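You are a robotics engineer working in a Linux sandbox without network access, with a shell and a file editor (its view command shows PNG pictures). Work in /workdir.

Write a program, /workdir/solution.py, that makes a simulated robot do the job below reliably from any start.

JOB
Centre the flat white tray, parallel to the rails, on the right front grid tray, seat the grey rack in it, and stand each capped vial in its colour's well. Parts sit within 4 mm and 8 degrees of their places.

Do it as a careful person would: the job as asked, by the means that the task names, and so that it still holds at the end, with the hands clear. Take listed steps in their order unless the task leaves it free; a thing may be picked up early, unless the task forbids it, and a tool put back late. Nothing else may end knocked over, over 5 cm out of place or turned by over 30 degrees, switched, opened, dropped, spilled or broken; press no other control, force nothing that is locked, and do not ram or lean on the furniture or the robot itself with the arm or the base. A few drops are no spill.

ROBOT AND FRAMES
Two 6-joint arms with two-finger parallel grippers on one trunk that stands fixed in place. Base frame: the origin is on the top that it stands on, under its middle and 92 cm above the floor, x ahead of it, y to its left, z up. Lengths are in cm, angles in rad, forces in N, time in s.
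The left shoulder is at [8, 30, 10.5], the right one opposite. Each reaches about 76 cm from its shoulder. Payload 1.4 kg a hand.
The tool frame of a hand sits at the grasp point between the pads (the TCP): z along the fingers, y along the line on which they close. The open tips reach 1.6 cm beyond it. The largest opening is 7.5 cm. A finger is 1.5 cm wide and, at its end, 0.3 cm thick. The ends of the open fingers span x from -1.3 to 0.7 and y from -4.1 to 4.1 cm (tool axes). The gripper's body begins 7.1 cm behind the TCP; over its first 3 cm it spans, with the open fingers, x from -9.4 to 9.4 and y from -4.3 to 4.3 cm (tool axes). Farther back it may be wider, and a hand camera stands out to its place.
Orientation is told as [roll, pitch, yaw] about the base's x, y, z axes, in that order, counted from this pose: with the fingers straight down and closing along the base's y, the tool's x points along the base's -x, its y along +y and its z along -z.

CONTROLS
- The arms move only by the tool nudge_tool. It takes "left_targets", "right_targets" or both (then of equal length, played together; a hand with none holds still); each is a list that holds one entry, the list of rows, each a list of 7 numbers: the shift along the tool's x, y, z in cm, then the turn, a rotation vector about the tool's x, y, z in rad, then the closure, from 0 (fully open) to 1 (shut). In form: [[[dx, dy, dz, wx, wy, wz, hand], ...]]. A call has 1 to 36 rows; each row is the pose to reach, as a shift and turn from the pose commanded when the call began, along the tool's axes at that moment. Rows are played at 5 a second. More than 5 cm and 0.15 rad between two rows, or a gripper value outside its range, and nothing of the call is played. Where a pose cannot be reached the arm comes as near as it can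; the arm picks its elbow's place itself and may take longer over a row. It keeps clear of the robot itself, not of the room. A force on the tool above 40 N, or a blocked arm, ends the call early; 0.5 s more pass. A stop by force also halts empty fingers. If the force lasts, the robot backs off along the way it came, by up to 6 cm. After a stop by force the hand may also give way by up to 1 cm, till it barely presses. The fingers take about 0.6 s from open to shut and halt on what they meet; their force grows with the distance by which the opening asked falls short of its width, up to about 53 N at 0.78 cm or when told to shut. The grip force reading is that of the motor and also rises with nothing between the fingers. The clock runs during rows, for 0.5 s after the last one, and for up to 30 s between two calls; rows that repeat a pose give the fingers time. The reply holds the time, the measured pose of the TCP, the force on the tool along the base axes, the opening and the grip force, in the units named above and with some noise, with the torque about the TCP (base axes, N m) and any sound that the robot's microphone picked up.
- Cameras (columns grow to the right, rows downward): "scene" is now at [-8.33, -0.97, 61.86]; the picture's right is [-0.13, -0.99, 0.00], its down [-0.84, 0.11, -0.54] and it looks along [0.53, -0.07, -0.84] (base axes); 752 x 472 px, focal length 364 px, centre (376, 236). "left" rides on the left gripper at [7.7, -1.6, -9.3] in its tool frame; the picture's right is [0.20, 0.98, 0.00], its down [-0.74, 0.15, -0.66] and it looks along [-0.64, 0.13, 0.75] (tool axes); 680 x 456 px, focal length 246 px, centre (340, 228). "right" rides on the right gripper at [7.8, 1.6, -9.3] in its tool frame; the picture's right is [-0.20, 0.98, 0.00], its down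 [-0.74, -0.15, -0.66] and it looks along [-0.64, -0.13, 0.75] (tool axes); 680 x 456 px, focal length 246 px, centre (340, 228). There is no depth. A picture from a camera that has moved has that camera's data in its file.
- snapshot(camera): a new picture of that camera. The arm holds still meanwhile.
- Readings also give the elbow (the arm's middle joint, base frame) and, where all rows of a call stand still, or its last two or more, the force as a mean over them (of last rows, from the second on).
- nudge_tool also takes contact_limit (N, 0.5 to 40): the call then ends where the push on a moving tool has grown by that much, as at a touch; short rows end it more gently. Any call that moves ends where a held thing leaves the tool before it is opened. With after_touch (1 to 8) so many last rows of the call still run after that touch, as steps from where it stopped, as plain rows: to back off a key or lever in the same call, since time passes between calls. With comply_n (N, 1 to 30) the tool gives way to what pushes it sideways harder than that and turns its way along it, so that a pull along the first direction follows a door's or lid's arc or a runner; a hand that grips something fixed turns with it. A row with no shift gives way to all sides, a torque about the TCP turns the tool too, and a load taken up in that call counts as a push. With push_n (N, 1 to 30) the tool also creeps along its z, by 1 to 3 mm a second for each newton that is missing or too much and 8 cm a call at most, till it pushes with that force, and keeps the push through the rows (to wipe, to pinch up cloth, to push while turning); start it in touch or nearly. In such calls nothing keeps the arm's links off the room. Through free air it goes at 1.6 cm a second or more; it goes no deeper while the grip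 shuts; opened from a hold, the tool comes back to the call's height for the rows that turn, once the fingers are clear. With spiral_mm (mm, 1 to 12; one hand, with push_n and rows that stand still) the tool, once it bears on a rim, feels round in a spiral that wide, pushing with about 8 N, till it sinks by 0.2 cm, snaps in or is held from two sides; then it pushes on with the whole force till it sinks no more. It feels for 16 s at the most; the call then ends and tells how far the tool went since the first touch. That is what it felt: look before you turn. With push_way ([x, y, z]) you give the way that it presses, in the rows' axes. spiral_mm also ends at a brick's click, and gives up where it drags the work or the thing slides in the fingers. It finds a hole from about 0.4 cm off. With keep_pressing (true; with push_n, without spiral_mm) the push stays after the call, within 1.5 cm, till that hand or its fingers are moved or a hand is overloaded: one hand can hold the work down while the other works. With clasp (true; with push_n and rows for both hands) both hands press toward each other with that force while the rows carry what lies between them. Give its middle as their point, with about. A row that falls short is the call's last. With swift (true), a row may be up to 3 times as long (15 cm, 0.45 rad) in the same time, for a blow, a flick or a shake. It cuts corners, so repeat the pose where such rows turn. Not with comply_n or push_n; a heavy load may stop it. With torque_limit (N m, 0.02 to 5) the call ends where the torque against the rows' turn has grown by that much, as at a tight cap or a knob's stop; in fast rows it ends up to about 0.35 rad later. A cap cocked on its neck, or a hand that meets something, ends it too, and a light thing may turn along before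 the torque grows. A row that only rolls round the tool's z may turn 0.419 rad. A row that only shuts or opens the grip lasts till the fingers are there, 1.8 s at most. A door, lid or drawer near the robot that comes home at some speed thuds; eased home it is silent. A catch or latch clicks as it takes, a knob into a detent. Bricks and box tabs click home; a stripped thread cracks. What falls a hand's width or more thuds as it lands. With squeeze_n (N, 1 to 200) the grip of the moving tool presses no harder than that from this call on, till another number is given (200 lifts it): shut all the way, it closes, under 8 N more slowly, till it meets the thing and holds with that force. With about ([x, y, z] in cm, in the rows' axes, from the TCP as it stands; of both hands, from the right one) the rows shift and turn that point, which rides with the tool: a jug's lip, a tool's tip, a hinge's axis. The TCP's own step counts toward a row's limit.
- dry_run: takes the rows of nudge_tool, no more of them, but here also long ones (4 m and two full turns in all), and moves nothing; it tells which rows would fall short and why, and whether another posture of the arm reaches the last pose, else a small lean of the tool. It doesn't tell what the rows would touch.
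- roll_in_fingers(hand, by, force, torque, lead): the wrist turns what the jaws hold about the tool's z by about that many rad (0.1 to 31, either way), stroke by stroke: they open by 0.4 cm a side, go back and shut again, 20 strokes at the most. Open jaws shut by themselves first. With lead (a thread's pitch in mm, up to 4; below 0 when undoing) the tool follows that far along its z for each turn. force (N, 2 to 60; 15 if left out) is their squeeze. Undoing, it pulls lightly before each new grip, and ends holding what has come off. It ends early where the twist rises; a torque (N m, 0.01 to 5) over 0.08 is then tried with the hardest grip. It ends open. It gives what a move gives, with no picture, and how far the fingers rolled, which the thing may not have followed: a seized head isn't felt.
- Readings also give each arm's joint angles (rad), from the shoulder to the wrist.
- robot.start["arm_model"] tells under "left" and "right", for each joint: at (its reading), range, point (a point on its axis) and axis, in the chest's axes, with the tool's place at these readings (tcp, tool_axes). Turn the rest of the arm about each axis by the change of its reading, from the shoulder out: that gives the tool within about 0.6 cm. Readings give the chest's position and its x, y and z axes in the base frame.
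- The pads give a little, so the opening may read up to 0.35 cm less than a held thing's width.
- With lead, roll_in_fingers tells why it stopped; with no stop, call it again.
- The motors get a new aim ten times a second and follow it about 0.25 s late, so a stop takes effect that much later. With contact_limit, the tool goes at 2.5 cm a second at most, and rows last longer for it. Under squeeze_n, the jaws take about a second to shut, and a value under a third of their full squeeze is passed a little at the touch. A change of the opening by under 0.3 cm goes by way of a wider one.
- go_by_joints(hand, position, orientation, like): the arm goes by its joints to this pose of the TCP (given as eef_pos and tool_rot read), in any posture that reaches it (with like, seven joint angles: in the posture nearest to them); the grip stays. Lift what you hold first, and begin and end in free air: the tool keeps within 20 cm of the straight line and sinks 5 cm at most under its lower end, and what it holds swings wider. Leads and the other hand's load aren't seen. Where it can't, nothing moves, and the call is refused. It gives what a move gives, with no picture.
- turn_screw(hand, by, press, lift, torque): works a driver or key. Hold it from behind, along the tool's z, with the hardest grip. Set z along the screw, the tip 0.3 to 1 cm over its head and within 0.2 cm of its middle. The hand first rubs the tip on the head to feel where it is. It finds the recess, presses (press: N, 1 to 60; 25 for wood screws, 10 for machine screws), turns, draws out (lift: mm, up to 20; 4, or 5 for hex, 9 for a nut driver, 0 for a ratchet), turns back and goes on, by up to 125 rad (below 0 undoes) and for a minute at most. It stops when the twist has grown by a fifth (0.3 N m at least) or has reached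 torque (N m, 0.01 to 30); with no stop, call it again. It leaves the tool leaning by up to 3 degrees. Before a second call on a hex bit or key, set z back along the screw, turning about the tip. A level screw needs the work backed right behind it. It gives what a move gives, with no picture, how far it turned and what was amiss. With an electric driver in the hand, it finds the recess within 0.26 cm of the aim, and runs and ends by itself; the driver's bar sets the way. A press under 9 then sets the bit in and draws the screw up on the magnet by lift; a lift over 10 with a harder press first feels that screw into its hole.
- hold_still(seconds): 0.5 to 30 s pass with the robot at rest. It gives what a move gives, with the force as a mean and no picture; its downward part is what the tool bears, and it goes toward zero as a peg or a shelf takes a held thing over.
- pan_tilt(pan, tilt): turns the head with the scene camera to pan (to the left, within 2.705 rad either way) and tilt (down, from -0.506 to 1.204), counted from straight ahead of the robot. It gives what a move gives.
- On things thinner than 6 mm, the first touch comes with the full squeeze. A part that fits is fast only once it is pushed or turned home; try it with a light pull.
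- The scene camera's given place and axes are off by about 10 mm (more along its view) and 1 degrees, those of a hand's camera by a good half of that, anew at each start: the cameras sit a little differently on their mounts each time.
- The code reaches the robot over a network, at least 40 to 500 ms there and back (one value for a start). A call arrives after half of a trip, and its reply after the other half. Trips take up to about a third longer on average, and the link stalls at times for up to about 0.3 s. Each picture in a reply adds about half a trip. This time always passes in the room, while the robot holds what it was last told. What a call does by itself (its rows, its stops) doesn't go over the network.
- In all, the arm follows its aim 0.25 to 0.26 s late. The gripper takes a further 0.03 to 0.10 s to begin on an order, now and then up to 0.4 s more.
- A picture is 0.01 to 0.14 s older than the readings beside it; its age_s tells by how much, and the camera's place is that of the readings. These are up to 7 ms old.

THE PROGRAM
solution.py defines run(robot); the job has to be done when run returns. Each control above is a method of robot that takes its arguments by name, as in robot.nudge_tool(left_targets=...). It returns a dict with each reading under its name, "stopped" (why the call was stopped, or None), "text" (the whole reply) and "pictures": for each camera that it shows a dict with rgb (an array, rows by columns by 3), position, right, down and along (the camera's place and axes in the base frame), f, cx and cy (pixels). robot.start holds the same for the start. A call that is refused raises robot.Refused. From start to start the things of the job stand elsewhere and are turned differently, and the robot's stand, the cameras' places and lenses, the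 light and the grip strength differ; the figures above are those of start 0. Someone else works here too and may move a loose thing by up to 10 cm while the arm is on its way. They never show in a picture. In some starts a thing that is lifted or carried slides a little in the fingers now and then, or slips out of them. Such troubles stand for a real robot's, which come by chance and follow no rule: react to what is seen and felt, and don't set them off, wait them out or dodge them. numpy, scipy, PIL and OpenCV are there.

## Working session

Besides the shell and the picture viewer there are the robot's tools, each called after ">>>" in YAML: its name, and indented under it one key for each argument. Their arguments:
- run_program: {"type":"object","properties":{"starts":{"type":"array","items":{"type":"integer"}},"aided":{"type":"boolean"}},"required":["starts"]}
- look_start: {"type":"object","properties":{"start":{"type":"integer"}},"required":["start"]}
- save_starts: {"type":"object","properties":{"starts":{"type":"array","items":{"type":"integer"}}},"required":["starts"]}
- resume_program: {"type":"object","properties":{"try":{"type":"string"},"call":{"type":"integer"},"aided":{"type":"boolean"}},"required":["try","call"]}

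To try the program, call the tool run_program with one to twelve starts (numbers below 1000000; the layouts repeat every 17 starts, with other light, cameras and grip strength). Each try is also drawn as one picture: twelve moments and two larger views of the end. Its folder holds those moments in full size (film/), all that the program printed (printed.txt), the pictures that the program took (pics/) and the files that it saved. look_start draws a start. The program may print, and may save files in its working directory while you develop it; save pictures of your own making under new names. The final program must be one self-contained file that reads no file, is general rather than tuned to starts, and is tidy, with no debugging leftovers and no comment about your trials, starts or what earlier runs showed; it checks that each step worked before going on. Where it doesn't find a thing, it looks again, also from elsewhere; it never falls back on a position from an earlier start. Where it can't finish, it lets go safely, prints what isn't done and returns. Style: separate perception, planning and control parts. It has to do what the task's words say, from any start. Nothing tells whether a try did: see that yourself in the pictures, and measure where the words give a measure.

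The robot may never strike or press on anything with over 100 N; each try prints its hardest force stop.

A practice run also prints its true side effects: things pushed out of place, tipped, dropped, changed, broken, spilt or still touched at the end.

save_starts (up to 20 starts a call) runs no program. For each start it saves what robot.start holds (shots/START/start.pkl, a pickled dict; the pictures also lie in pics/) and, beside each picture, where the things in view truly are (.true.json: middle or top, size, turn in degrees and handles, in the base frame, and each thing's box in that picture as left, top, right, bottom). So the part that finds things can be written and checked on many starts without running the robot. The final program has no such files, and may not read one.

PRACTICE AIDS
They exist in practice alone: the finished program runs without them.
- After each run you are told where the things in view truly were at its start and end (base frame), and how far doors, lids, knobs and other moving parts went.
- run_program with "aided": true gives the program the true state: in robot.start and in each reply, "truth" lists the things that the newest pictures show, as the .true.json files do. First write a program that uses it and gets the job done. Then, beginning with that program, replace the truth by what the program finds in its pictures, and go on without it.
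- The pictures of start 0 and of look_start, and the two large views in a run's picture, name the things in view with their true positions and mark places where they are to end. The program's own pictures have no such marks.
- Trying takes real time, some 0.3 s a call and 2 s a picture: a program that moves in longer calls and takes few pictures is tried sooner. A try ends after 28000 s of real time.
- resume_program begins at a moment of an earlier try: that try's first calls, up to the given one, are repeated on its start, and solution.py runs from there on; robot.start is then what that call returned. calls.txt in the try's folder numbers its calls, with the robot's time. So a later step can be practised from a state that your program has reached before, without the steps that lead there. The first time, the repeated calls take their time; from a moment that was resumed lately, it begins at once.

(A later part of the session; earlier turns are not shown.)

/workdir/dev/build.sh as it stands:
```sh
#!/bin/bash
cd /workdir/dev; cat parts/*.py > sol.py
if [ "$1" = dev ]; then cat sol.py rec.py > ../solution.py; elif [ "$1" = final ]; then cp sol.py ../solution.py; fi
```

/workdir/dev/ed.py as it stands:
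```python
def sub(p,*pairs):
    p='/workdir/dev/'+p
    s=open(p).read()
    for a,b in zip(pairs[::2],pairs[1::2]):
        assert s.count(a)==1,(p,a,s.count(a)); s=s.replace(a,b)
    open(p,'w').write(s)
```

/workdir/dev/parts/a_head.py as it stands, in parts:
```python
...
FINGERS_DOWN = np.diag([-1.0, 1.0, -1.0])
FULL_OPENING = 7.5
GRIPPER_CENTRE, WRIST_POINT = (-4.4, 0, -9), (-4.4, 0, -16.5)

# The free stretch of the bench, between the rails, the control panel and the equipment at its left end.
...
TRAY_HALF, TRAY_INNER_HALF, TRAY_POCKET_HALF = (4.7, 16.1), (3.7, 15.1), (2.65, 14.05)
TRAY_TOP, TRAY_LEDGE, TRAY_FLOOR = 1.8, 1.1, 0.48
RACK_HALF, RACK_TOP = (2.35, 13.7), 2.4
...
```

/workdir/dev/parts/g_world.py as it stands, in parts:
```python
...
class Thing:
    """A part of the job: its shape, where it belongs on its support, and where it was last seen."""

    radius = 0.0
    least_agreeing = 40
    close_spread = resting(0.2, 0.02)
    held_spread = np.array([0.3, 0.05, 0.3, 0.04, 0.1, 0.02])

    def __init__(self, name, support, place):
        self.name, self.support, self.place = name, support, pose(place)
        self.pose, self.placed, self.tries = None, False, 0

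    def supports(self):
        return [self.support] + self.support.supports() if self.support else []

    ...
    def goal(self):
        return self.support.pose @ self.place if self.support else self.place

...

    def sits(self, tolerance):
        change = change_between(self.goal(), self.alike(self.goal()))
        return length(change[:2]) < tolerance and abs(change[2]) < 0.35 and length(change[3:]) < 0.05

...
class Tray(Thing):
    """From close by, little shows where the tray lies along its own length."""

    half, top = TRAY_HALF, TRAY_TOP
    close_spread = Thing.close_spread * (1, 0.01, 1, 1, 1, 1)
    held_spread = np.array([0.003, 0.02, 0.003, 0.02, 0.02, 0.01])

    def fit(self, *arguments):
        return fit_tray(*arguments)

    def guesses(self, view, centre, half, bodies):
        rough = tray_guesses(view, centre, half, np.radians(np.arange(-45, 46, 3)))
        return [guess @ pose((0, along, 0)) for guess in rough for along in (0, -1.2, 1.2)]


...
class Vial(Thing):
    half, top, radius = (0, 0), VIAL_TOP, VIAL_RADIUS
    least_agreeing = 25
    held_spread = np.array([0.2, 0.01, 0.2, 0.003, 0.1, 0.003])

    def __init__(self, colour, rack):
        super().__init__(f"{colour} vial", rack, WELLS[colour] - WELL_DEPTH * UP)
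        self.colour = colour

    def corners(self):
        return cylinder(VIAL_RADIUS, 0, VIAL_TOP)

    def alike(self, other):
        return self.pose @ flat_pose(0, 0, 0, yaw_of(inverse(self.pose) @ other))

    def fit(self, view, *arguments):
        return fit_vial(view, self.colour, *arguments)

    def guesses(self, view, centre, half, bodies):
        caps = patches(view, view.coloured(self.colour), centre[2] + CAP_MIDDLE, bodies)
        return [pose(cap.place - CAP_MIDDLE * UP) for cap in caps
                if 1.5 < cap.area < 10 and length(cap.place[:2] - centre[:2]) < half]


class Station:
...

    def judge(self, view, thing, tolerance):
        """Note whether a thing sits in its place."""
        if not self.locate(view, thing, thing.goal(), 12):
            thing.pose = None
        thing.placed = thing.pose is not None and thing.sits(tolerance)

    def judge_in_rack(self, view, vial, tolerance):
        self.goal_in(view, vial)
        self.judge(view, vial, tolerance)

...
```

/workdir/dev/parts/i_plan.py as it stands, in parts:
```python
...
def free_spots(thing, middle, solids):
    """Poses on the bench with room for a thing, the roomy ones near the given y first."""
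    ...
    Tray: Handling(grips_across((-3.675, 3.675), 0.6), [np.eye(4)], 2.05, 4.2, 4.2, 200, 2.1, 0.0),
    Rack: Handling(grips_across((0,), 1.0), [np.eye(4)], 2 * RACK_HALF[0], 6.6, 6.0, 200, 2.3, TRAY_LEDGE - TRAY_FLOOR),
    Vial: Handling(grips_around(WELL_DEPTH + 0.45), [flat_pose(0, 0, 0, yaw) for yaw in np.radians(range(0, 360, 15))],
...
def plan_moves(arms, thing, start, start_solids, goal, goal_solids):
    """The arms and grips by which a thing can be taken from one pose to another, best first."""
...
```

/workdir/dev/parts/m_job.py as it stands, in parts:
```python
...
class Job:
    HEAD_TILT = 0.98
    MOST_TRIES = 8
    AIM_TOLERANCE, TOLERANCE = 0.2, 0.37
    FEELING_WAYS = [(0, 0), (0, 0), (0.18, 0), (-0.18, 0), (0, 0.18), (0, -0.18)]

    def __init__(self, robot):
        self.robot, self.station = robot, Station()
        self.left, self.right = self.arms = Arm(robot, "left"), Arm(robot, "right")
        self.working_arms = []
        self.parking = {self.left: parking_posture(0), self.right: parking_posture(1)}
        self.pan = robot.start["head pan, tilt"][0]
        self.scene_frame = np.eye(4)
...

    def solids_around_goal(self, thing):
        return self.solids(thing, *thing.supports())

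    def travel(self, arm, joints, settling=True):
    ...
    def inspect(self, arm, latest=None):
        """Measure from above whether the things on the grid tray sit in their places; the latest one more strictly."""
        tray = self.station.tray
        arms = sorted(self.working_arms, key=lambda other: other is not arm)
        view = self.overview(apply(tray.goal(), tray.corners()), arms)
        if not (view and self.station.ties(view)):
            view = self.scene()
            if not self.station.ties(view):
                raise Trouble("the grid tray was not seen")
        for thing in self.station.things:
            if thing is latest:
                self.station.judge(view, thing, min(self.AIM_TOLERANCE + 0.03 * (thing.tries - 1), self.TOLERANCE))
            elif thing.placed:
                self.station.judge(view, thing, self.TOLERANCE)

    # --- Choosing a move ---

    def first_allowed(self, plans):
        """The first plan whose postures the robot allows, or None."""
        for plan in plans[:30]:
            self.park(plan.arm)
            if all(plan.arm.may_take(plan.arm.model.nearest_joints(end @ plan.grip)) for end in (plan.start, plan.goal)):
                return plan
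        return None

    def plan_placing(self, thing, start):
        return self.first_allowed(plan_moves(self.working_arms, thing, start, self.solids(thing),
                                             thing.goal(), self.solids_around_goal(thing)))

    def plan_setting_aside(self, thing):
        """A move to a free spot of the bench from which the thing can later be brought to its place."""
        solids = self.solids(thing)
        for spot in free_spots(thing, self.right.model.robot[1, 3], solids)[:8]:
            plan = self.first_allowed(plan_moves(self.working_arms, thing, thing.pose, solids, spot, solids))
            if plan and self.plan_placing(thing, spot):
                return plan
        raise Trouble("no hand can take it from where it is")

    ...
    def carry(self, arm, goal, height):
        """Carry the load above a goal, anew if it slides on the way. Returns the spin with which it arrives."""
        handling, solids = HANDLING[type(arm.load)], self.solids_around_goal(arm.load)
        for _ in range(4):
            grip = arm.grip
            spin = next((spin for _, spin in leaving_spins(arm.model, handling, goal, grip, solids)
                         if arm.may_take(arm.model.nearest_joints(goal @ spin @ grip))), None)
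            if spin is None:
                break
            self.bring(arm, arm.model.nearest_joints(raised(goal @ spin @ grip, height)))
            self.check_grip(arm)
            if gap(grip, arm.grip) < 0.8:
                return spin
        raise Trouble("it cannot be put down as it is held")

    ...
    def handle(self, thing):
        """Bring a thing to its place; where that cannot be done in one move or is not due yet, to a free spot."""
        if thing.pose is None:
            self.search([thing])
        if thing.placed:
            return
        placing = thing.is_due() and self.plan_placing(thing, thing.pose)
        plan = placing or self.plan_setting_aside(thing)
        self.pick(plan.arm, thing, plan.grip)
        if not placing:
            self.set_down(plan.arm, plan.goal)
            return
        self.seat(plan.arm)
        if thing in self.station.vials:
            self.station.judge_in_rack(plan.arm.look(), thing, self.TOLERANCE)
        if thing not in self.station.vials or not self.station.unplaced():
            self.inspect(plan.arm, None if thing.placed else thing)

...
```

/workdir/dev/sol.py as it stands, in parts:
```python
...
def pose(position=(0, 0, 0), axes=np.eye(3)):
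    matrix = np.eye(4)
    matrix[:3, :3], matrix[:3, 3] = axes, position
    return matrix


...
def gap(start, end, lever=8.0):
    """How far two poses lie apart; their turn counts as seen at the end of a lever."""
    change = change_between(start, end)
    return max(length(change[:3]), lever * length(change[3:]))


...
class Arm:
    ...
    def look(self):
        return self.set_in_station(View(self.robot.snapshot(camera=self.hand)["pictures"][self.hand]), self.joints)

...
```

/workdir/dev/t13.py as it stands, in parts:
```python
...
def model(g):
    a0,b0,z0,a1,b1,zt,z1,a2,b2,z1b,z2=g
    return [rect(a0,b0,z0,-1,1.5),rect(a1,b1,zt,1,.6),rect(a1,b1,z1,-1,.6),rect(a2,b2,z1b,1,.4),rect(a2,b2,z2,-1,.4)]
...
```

```bash
cd /workdir/runs; cut -c1-220 016_start0/trace.txt | head -70; echo; cut -c1-220 016_start5/trace.txt | head -100
```

```text
26   learn [0.8 0.7 1.7 1.8 2.3 1.3 1.3 1.1 1. ] [-1.12 -0.57 -0.25] [-0.1 -1.   0.3  0.   0.4 -0.2 -1.8 -0.5  0.2]
26   learn [0.6 0.9 1.5 2.  2.3 1.3 1.3 1.2 0.9] [-1.11 -0.58 -0.24] [-0.  -1.   0.3  0.   0.3 -0.1 -1.9 -0.5  0.2]
46   learn [ 4.3  1.4  2.8  0.8  1.9  1.4  1.4 11.6  1.2] [ 0.1  -0.23 -0.11] [-0.3 -0.5  0.2  0.2 -0.2  0.3  1.9  2.6 -2.7]
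46   learn [ 1.4  1.3  2.7  0.8  2.   1.3  1.8 10.6  1. ] [ 0.09 -0.23  0.03] [-0.  -0.6  0.2  0.2  0.   0.3  1.7  2.6 -2.8]
46 search ['white tray', 'grey rack', 'red vial']
50   locate True white [ -0.39 -29.61   0.12  -0.55  -0.32  -0.35] (291, 0.97) (291, 0.97) T [ -0.3 -29.4] z0.9 f0.0 y0 t0
50   locate True grey [-27.45 -19.5    0.09  -0.5   -0.09   4.11] (336, 1.0) (336, 1.0) T [-27.1 -19.4] z1.2 f0.0 y4 t0
52 pick right white tray 90/1 [-3.67  0.  ] ====
55   locate True white [ -0.65 -29.88   0.32  -0.3   -0.42  -0.16] (167, 0.85) (167, 0.85) T [ -0.3 -29.4] z0.9 f0.0 y0 t0
58   reach 0.12 [0.07 0.06 0.14]
59   track True white [ -0.74 -29.88   0.3   -0.32  -0.5   -0.15] (144, 0.79) (144, 0.79) T [ -0.3 -29.4] z0.9 f0.0 y0 t0
60   lower True [ 0.07 -0.12  0.02] z 2.47 [0.9, -0.5, 0.4]
61   track True white [ -0.76 -29.88   0.26  -0.51  -0.75  -0.47] (123, 0.81) (123, 0.81) T [ -0.3 -29.4] z0.9 f0.0 y0 t0
62   grasp 2.14
63   follow_held white [ -0.66 -29.88   0.2   -0.23   0.3   -0.63] (81, 0.66) (81, 0.66) T [ -0.4 -29.4] z0.9 f0.0 y0 t0 
66   reach 0.3 [-0.    0.02 -0.05]
67   follow_held white [ -0.7  -29.86   3.11  -0.02   0.93  -0.75] (90, 0.73) (90, 0.73) T [ -0.4 -29.6] z3.8 f2.8 y-1 t1 
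70   follow_held white [ 0.1   0.28  4.77  0.37 -0.03  0.02] (92, 0.75) (92, 0.75) T [0.2 0.4] z5.6 f4.6 y0 t1 
70   carry 91/0
71   follow_held white [ 0.1   0.28  4.77  0.37 -0.02  0.02] (90, 0.74) (90, 0.74) T [0.2 0.4] z5.7 f4.6 y0 t1 
71   fit grid [-0.04 -0.18  0.06  0.07  0.01  0.01]
72   reach 0.15 [0.07 0.1  0.15]
73   follow_held white [ 0.04 -0.06  3.62  0.39 -0.16  0.17] (91, 0.75) (92, 0.75) T [0.1 0.2] z4.5 f3.4 y1 t1 
73   fit grid [-0.03 -0.28  0.13 -0.08 -0.17 -0.19]
78   reach 0.08 [ 0.03 -0.05 -0.09]
79   lower True [ 0.05 -0.03  0.04] z 5.21 [1.8, 1.4, -1.8]
80   lower True [0.07 0.03 0.17] z 5.01 [0.9, -0.8, -2.3]
87   fit grid [-0.18 -0.19 -0.06 -0.2  -0.03 -0.1 ]
87   locate True white [ 0.05 -0.07  2.77  0.07 -0.54  0.6 ] (340, 0.96) (340, 0.96) T [0.1 0. ] z3.7 f2.8 y1 t0
87   judge white tray True 0.2
89 pick right grey rack 94/-9 [-0.   -0.14] ====
92   locate True grey [-27.35 -19.54   0.16   0.2   -0.02   4.37] (261, 1.0) (261, 1.0) T [-27.1 -19.4] z1.2 f0.0 y4 t0
93   reach 0.12 [0.11 0.03 0.01]
94   track True grey [-27.35 -19.64   0.18   0.19  -0.09   4.11] (269, 1.0) (269, 1.0) T [-27.1 -19.4] z1.2 f0.0 y4 t0
95   lower True [-0.19 -0.01  0.04] z 2.88 [1.2, 0.5, 0.4]
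96   track True grey [-27.38 -19.66   0.21   0.32  -0.11   4.16] (272, 0.99) (272, 0.99) T [-27.1 -19.4] z1.2 f0.0 y4 t0
97   grasp 4.69
98   follow_held grey [-27.5  -19.63   0.23   0.26  -0.1    4.23] (273, 0.99) (273, 0.99) T [-27.2 -19.4] z1.2 f0.0 y4 t0 
102   reach 0.3 [-0.13  0.08  0.01]
103   follow_held grey [-27.63 -19.58   2.86   0.42  -0.1    4.03] (269, 0.98) (270, 0.99) T [-27.4 -19.4] z3.8 f2.5 y4 t0 SLID
107   follow_held grey [ 0.14 -0.4   5.97  0.07 -0.05  0.51] (266, 0.97) (267, 0.97) T [ 0.2 -0.2] z7.0 f5.8 y1 t0 
107   carry 91/-10
108   follow_held grey [ 0.14 -0.4   5.96  0.09 -0.02  0.51] (264, 0.96) (265, 0.97) T [ 0.2 -0.2] z7.0 f5.8 y1 t0 
108   fit grid [ 0.   -0.13  0.12  0.02  0.17  0.01]
109   reach 0.15 [-0.01 -0.05  0.02]
110   follow_held grey [ 0.05 -0.25  4.61 -0.04 -0.34  0.56] (268, 0.98) (268, 0.98) T [ 0.1 -0.1] z5.7 f4.4 y0 t0 
110   fit grid [-0.05 -0.17  0.08 -0.02 -0.03  0.03]
114   reach 0.08 [0.   0.03 0.09]
116   lower True [0.13 0.13 0.23] z 6.46 [1.0, 0.3, -1.4]
119   lower True [0.17 0.11 0.27] z 6.26 [3.0, 1.7, 1.4]
125   fit grid [-0.17 -0.18 -0.05 -0.24 -0.06 -0.08]
125   locate True white [-0.01 -0.08  2.85  0.04 -0.62  0.6 ] (109, 0.86) (109, 0.86) T [0.1 0. ] z3.7 f2.8 y1 t0
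125   judge white tray True 0.37
125   locate True grey [ 0.18  0.1   3.38  0.04 -0.12  0.75] (329, 0.98) (329, 0.98) T [0.2 0.1] z4.5 f3.3 y1 t0
125   judge grey rack False 0.2
125 !!!! Setback: no hand can take it from where it is
125 !!!! Setback: no hand can take it from where it is
125 !!!! Setback: no hand can take it from where it is
125 !!!! Setback: no hand can take it from where it is
125 !!!! Setback: no hand can take it from where it is
125 !!!! Setback: no hand can take it from where it is
125 !!!! Setback: no hand can take it from where it is
126 !!!! Not done: the grey rack is not in its place.
126 !!!! Not done: the red vial is not in its place.
126 !!!! Not done: the orange vial is not in its place.
126 !!!! Not done: the yellow vial is not in its place.
126 !!!! Not done: the green vial is not in its place.
126 !!!! Not done: the blue vial is not in its place.
126 !!!! Not done: the purple vial is not in its place.

26   learn [0.4 0.8 1.2 0.6 1.4 0.7 1.1 0.9 1. ] [-2.26 -0.21 -0.25] [-0.  -1.1  0.6  0.1  0.6 -0.4 -2.5  1.7 -1.9]
26   learn [0.5 0.9 0.9 0.7 1.3 0.6 1.1 1.  0.9] [-2.25 -0.23 -0.26] [-0.  -1.1  0.6  0.1  0.5 -0.4 -2.5  1.7 -1.9]
46   learn [1.3 1.3 2.2 1.5 0.6 1.2 1.6 1.5] [-3.18  0.33 -0.54] [-0.1 -1.2 -0.1  1.   0.8 -1.4 -5.5  0.3 -2.4]
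46   learn [ 1.2  1.5  2.1  1.4  0.6  0.6 12.7  2.3  1. ] [-3.25  0.35 -0.48] [-0.1 -1.3 -0.2  0.9  0.9 -1.4 -5.8  0.3 -2.6]
46 search ['white tray', 'grey rack', 'red vial']
50   locate True white [ -0.38 -29.66   0.08  -0.41  -0.18  -0.28] (296, 0.99) (296, 0.99) T [ -0.3 -29.4] z0.9 f0.0 y0 t0
50   locate True grey [-31.37  -8.58   0.09  -0.3   -0.06  -0.33] (336, 1.0) (336, 1.0) T [-31.1  -8.5] z1.2 f0.0 y0 t0
52 pick right white tray -90/0 [-3.67  0.  ] ====
54   locate True white [ -0.19 -29.35   0.01  -0.33  -0.07  -0.15] (97, 0.71) (97, 0.71) T [ -0.3 -29.4] z0.9 f0.0 y0 t0
55   reach 0.12 [-0.07 -0.01 -0.02]
56   track True white [ -0.14 -29.35  -0.08  -0.39   0.08  -0.08] (92, 0.67) (92, 0.67) T [ -0.3 -29.4] z0.9 f0.0 y0 t0
57   lower True [-0.12 -0.02 -0.06] z 2.13 [-0.4, -0.5, 0.0]
58   track True white [ -0.07 -29.35  -0.08  -0.36   0.16  -0.05] (69, 0.58) (69, 0.58) T [ -0.3 -29.4] z0.9 f0.0 y0 t0
59   grasp 2.1
60   follow_held white [ -0.26 -29.35  -0.1   -0.24   0.62  -0.1 ] (79, 0.58) (79, 0.58) T [ -0.5 -29.4] z0.9 f0.0 y0 t0 
63   reach 0.3 [-0.15 -0.02 -0.26]
64   follow_held white [ -0.43 -29.37   2.6   -0.27   1.17  -0.11] (79, 0.58) (82, 0.6) T [ -0.6 -29.5] z3.6 f2.6 y0 t1 
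67   follow_held white [-0.29  0.05  5.17  0.1   0.8  -0.05] (82, 0.6) (82, 0.6) T [-0.4 -0.3] z6.2 f5.2 y0 t0 
67   carry -90/0
68   follow_held white [-0.29  0.05  5.17  0.1   0.83 -0.07] (82, 0.6) (82, 0.6) T [-0.4 -0.3] z6.2 f5.2 y0 t0 
68   fit grid [ 0.16  0.11  0.    0.3  -0.13  0.02]
69   reach 0.15 [-0.07  0.    0.17]
70   follow_held white [ 0.08  0.09  3.57  0.34 -0.13 -0.01] (81, 0.59) (81, 0.59) T [ 0.  -0.3] z4.5 f3.4 y0 t1 
70   fit grid [ 0.19  0.13  0.02  0.31  0.01 -0.1 ]
71   reach 0.08 [-0.03  0.01  0.09]
72   lower True [-0.   -0.01  0.01] z 4.96 [-0.1, -0.5, -1.3]
73   lower True [ 0.02 -0.04  0.2 ] z 4.76 [0.8, 1.3, 0.0]
80   fit grid [-0.06 -0.11 -0.08 -0.17  0.01 -0.21]
80   locate True white [-0.01 -0.28  2.74  0.08 -0.46  0.05] (344, 0.97) (344, 0.97) T [ 0.  -0.2] z3.7 f2.8 y0 t0
80   judge white tray False 0.2
82 pick right white tray -90/10 [-3.67 -0.14] ====
84   locate True white [ 0.08 -0.33  2.65 -0.08 -0.26 -0.01] (110, 0.79) (110, 0.79) T [ 0.  -0.2] z3.7 f2.8 y0 t0
85   reach 0.12 [0.06 0.06 0.03]
86   track True white [ 0.17 -0.33  2.66 -0.1  -0.12 -0.23] (83, 0.65) (83, 0.65) T [ 0.  -0.2] z3.7 f2.8 y0 t0
87   lower True [-0.05  0.03  0.08] z 4.96 [-0.1, -0.3, -0.5]
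88   track True white [ 0.23 -0.33  2.68 -0.09 -0.02 -0.19] (58, 0.54) (58, 0.54) T [ 0.  -0.2] z3.7 f2.8 y0 t0
88   fit grid [ 0.25 -0.    0.01  0.18  0.03 -0.02]
89   grasp 2.14
90   follow_held white [ 0.13 -0.3   2.67  0.19  0.88 -0.04] (68, 0.52) (68, 0.52) T [-0.2 -0.2] z3.7 f2.8 y0 t0 
93   reach 0.3 [-0.17 -0.23 -0.18]
94   follow_held white [-0.05 -0.56  5.46 -0.42  1.25 -0.07] (59, 0.44) (65, 0.5) T [-0.3 -0.5] z6.5 f5.3 y0 t1 
97   follow_held white [-0.12 -0.03  5.   -0.1   0.53 -0.11] (56, 0.42) (63, 0.49) T [-0.4 -0.1] z6.0 f4.9 y0 t1 
97   carry -90/10
98   follow_held white [-0.12 -0.03  5.   -0.09  0.53 -0.11] (56, 0.42) (61, 0.47) T [-0.4 -0.1] z6.0 f4.9 y0 t1 
98   fit grid [0.23 0.13 0.06 0.35 0.08 0.04]
99   reach 0.15 [ 0.04 -0.03  0.07]
100   follow_held white [ 0.29  0.1   3.55  0.31 -0.15  0.28] (60, 0.45) (69, 0.53) T [0.  0.1] z4.6 f3.6 y0 t1 
100   fit grid [0.24 0.1  0.04 0.34 0.06 0.05]
101   reach 0.08 [ 0.03 -0.01  0.15]
102   lower True [-0.01 -0.04 -0.03] z 5.16 [1.9, -0.4, -2.8]
103   lower True [0.08 0.03 0.08] z 4.96 [0.4, 0.0, -1.4]
110   fit grid [-0.09 -0.05 -0.07 -0.1   0.02 -0.15]
110   locate True white [ 0.12  0.04  2.73  0.11 -0.46  0.05] (345, 0.97) (345, 0.97) T [0.2 0.1] z3.7 f2.8 y0 t0
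110   judge white tray True 0.23
113 pick left grey rack -90/-40 [-0.    5.51] ====
116   locate True grey [-31.12  -8.71   0.06  -0.35   0.04  -0.17] (293, 0.97) (293, 0.97) T [-31.1  -8.5] z1.2 f0.0 y0 t0
118   reach 0.12 [-0.05  0.    0.01]
119   track True grey [-31.14  -8.72   0.07  -0.39   0.01  -0.3 ] (298, 0.89) (298, 0.89) T [-31.1  -8.5] z1.2 f0.0 y0 t0
120   lower True [-0.02  0.05  0.04] z 2.72 [0.5, -1.0, 0.5]
121   track True grey [-31.03  -8.7    0.05  -0.4    0.06  -0.2 ] (243, 0.72) (243, 0.72) T [-31.1  -8.5] z1.2 f0.0 y0 t0
122   grasp 4.69
123   follow_held grey [-31.12  -8.72   0.07  -0.44   0.06  -0.06] (240, 0.71) (244, 0.73) T [-31.1  -8.6] z1.2 f0.0 y0 t0 
127   reach 0.3 [ 0.03 -0.17  0.13]
128   follow_held grey [-31.08  -8.9    3.23  -0.75   0.04  -0.04] (241, 0.72) (241, 0.72) T [-31.1  -8.7] z4.3 f3.0 y0 t0 
131   follow_held grey [ 0.61 -0.03  6.68  0.09 -1.67  0.09] (243, 0.72) (243, 0.72) T [0.6 0.1] z7.8 f6.4 y0 t2 
131   carry -90/-40
132   follow_held grey [ 0.61 -0.03  6.68  0.1  -1.65  0.1 ] (242, 0.72) (244, 0.73) T [0.6 0.1] z7.8 f6.4 y0 t2 
132   fit grid [ 0.08  0.05  0.12 -0.15 -0.12  0.07]
134   reach 0.15 [-0.01  0.03 -0.33]
135   follow_held grey [ 0.17  0.13  4.2   0.21 -0.52  0.11] (247, 0.74) (247, 0.74) T [0.2 0.2] z5.3 f3.9 y0 t1 
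135   fit grid [ 0.02 -0.    0.06 -0.35  0.19 -0.02]
140   reach 0.08 [-0.13  0.08 -0.1 ]
143   lower False [ 0.28 -0.16  0.56] z 6.01 [2.8, -1.8, 1.4]
145   follow_held grey [ 0.65 -0.1   5.28  0.37 -1.74 -0.24] (242, 0.72) (242, 0.72) T [ 0.5 -0.1] z6.4 f4.9 y0 t2 SLID
145   fit grid [ 0.13  0.08  0.1  -0.16 -0.11 -0.13]
147   reach 0.15 [ 0.05 -0.05 -0.01]
148   follow_held grey [ 0.28  0.07  4.53 -0.08 -0.67 -0.17] (236, 0.7) (240, 0.71) T [0.2 0.2] z5.6 f4.3 y0 t1 
148   fit grid [ 0.06  0.01  0.06 -0.21  0.08 -0.02]
149   reach 0.08 [-0.01  0.02  0.15]
150   lower True [ 0.06 -0.01  0.2 ] z 6.25 [4.7, -1.9, -1.7]
153   lower True [ 0.09 -0.11  0.29] z 6.05 [4.8, -3.2, 2.5]
160   fit grid [-0.02  0.01 -0.01 -0.18 -0.13  0.03]
160   locate True white [-0.01  0.13  2.8  -0.08 -0.09 -0.2 ] (79, 0.92) (79, 0.92) T [0.1 0.1] z3.7 f2.8 y0 t0
160   judge white tray True 0.37
160   locate True grey [ 0.31  0.    3.33  0.07 -0.1   0.17] (336, 1.0) (336, 1.0) T [0.2 0. ] z4.5 f3.3 y0 t0
160   judge grey rack False 0.2
160 !!!! Setback: no hand can take it from where it is
160 !!!! Setback: no hand can take it from where it is
160 !!!! Setback: no hand can take it from where it is
160 !!!! Setback: no hand can take it from where it is
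160 !!!! Setback: no hand can take it from where it is
160 !!!! Setback: no hand can take it from where it is
160 !!!! Setback: no hand can take it from where it is
162 !!!! Not done: the grey rack is not in its place.
162 !!!! Not done: the red vial is not in its place.
162 !!!! Not done: the orange vial is not in its place.
162 !!!! Not done: the yellow vial is not in its place.
162 !!!! Not done: the green vial is not in its place.
162 !!!! Not done: the blue vial is not in its place.
162 !!!! Not done: the purple vial is not in its place.
```

View /workdir/start0/pics/000_scene.png

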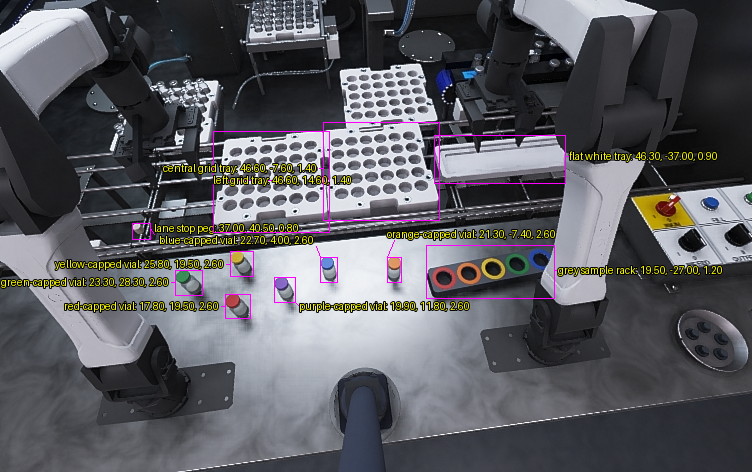

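```bash
cd /workdir/dev; cat > e1.py <<'EOF'
from ed import sub
sub('parts/m_job.py',
'''    def solids_around_goal(self, thing):
        return self.solids(thing, *thing.supports())
''',
'''    def solids_around(self, thing, where):
        """What the hand has to keep clear of with a thing at this pose. Its place leaves room for the fingers."""
        return self.solids(thing, *(thing.supports() if gap(where, thing.goal(), 0) < 2 else []))
''',
'''        return self.first_allowed(plan_moves(self.working_arms, thing, start, self.solids(thing),
                                             thing.goal(), self.solids_around_goal(thing)))
''',
'''        return self.first_allowed(plan_moves(self.working_arms, thing, start, self.solids_around(thing, start),
                                             thing.goal(), self.solids_around(thing, thing.goal())))
''',
'''        solids = self.solids(thing)
        for spot in free_spots(thing, self.right.model.robot[1, 3], solids)[:8]:
            plan = self.first_allowed(plan_moves(self.working_arms, thing, thing.pose, solids, spot, solids))
''',
'''        for spot in free_spots(thing, self.right.model.robot[1, 3], self.solids(thing))[:8]:
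            plan = self.plan_move(thing, thing.pose, spot)
''',
'''            if plan and self.plan_placing(thing, spot):''','''            if plan and self.plan_move(thing, spot, thing.goal()):''',
'''    def first_allowed(self, plans):
        """The first plan whose postures the robot allows, or None."""
        for plan in plans[:30]:
''',
'''    def plan_move(self, thing, start, goal):
        """The best plan whose postures the robot allows, or None."""
        solids = functools.partial(self.solids_around, thing)
        for plan in plan_moves(self.working_arms, thing, start, solids(start), goal, solids(goal))[:30]:
''',
'''    def plan_placing(self, thing, start):
        return self.first_allowed(plan_moves(self.working_arms, thing, start, self.solids_around(thing, start),
                                             thing.goal(), self.solids_around(thing, thing.goal())))

''','',
'self.plan_placing(thing, thing.pose)','self.plan_move(thing, thing.pose, thing.goal())',
'self.solids_around_goal(arm.load)','self.solids_around(arm.load, goal)',
'''    AIM_TOLERANCE, TOLERANCE = 0.2, 0.37
''','',
'''            if thing is latest:
                self.station.judge(view, thing, min(self.AIM_TOLERANCE + 0.03 * (thing.tries - 1), self.TOLERANCE))
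            elif thing.placed:
                self.station.judge(view, thing, self.TOLERANCE)
''','''            if thing.placed or thing is latest:
                self.station.judge(view, thing)
''',
'''"""Measure from above whether the things on the grid tray sit in their places; the latest one more strictly."""''',
'''"""Measure from above whether the latest thing and those placed before it sit in their places."""''',
'judge_in_rack(plan.arm.look(), thing, self.TOLERANCE)','judge_in_rack(plan.arm.look(), thing)')
sub('parts/g_world.py',
'''    def sits(self, tolerance):
        change''','''    def sits(self):
        """Whether the thing is in its place. Early tries ask for more than it takes, to allow for errors of sight."""
        tolerance = TOLERANCE if self.placed else min(self.first_tolerance + 0.03 * (self.tries - 1), TOLERANCE)
        change''',
'''    radius = 0.0
    least_agreeing = 40
''','''    radius = 0.0
    first_tolerance = 0.32
    least_agreeing = 40
''',
'''    half, top = TRAY_HALF, TRAY_TOP
''','''    half, top = TRAY_HALF, TRAY_TOP
    first_tolerance = 0.2
''',
'''    least_agreeing = 25
''','''    first_tolerance = TOLERANCE
    least_agreeing = 25
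''',
'def judge(self, view, thing, tolerance):','def judge(self, view, thing):','thing.sits(tolerance)','thing.sits()',
'def judge_in_rack(self, view, vial, tolerance):','def judge_in_rack(self, view, vial):','self.judge(view, vial, tolerance)','self.judge(view, vial)')
sub('parts/a_head.py','FULL_OPENING = 7.5\n','FULL_OPENING = 7.5\nTOLERANCE = 0.38\n')
sub('parts/i_plan.py','2 * RACK_HALF[0], 6.6, 6.0','2 * RACK_HALF[0], 6.1, 6.0')
EOF
python3 e1.py && bash build.sh dev && python3 -c "import sol"
```

```text
(no output)
```

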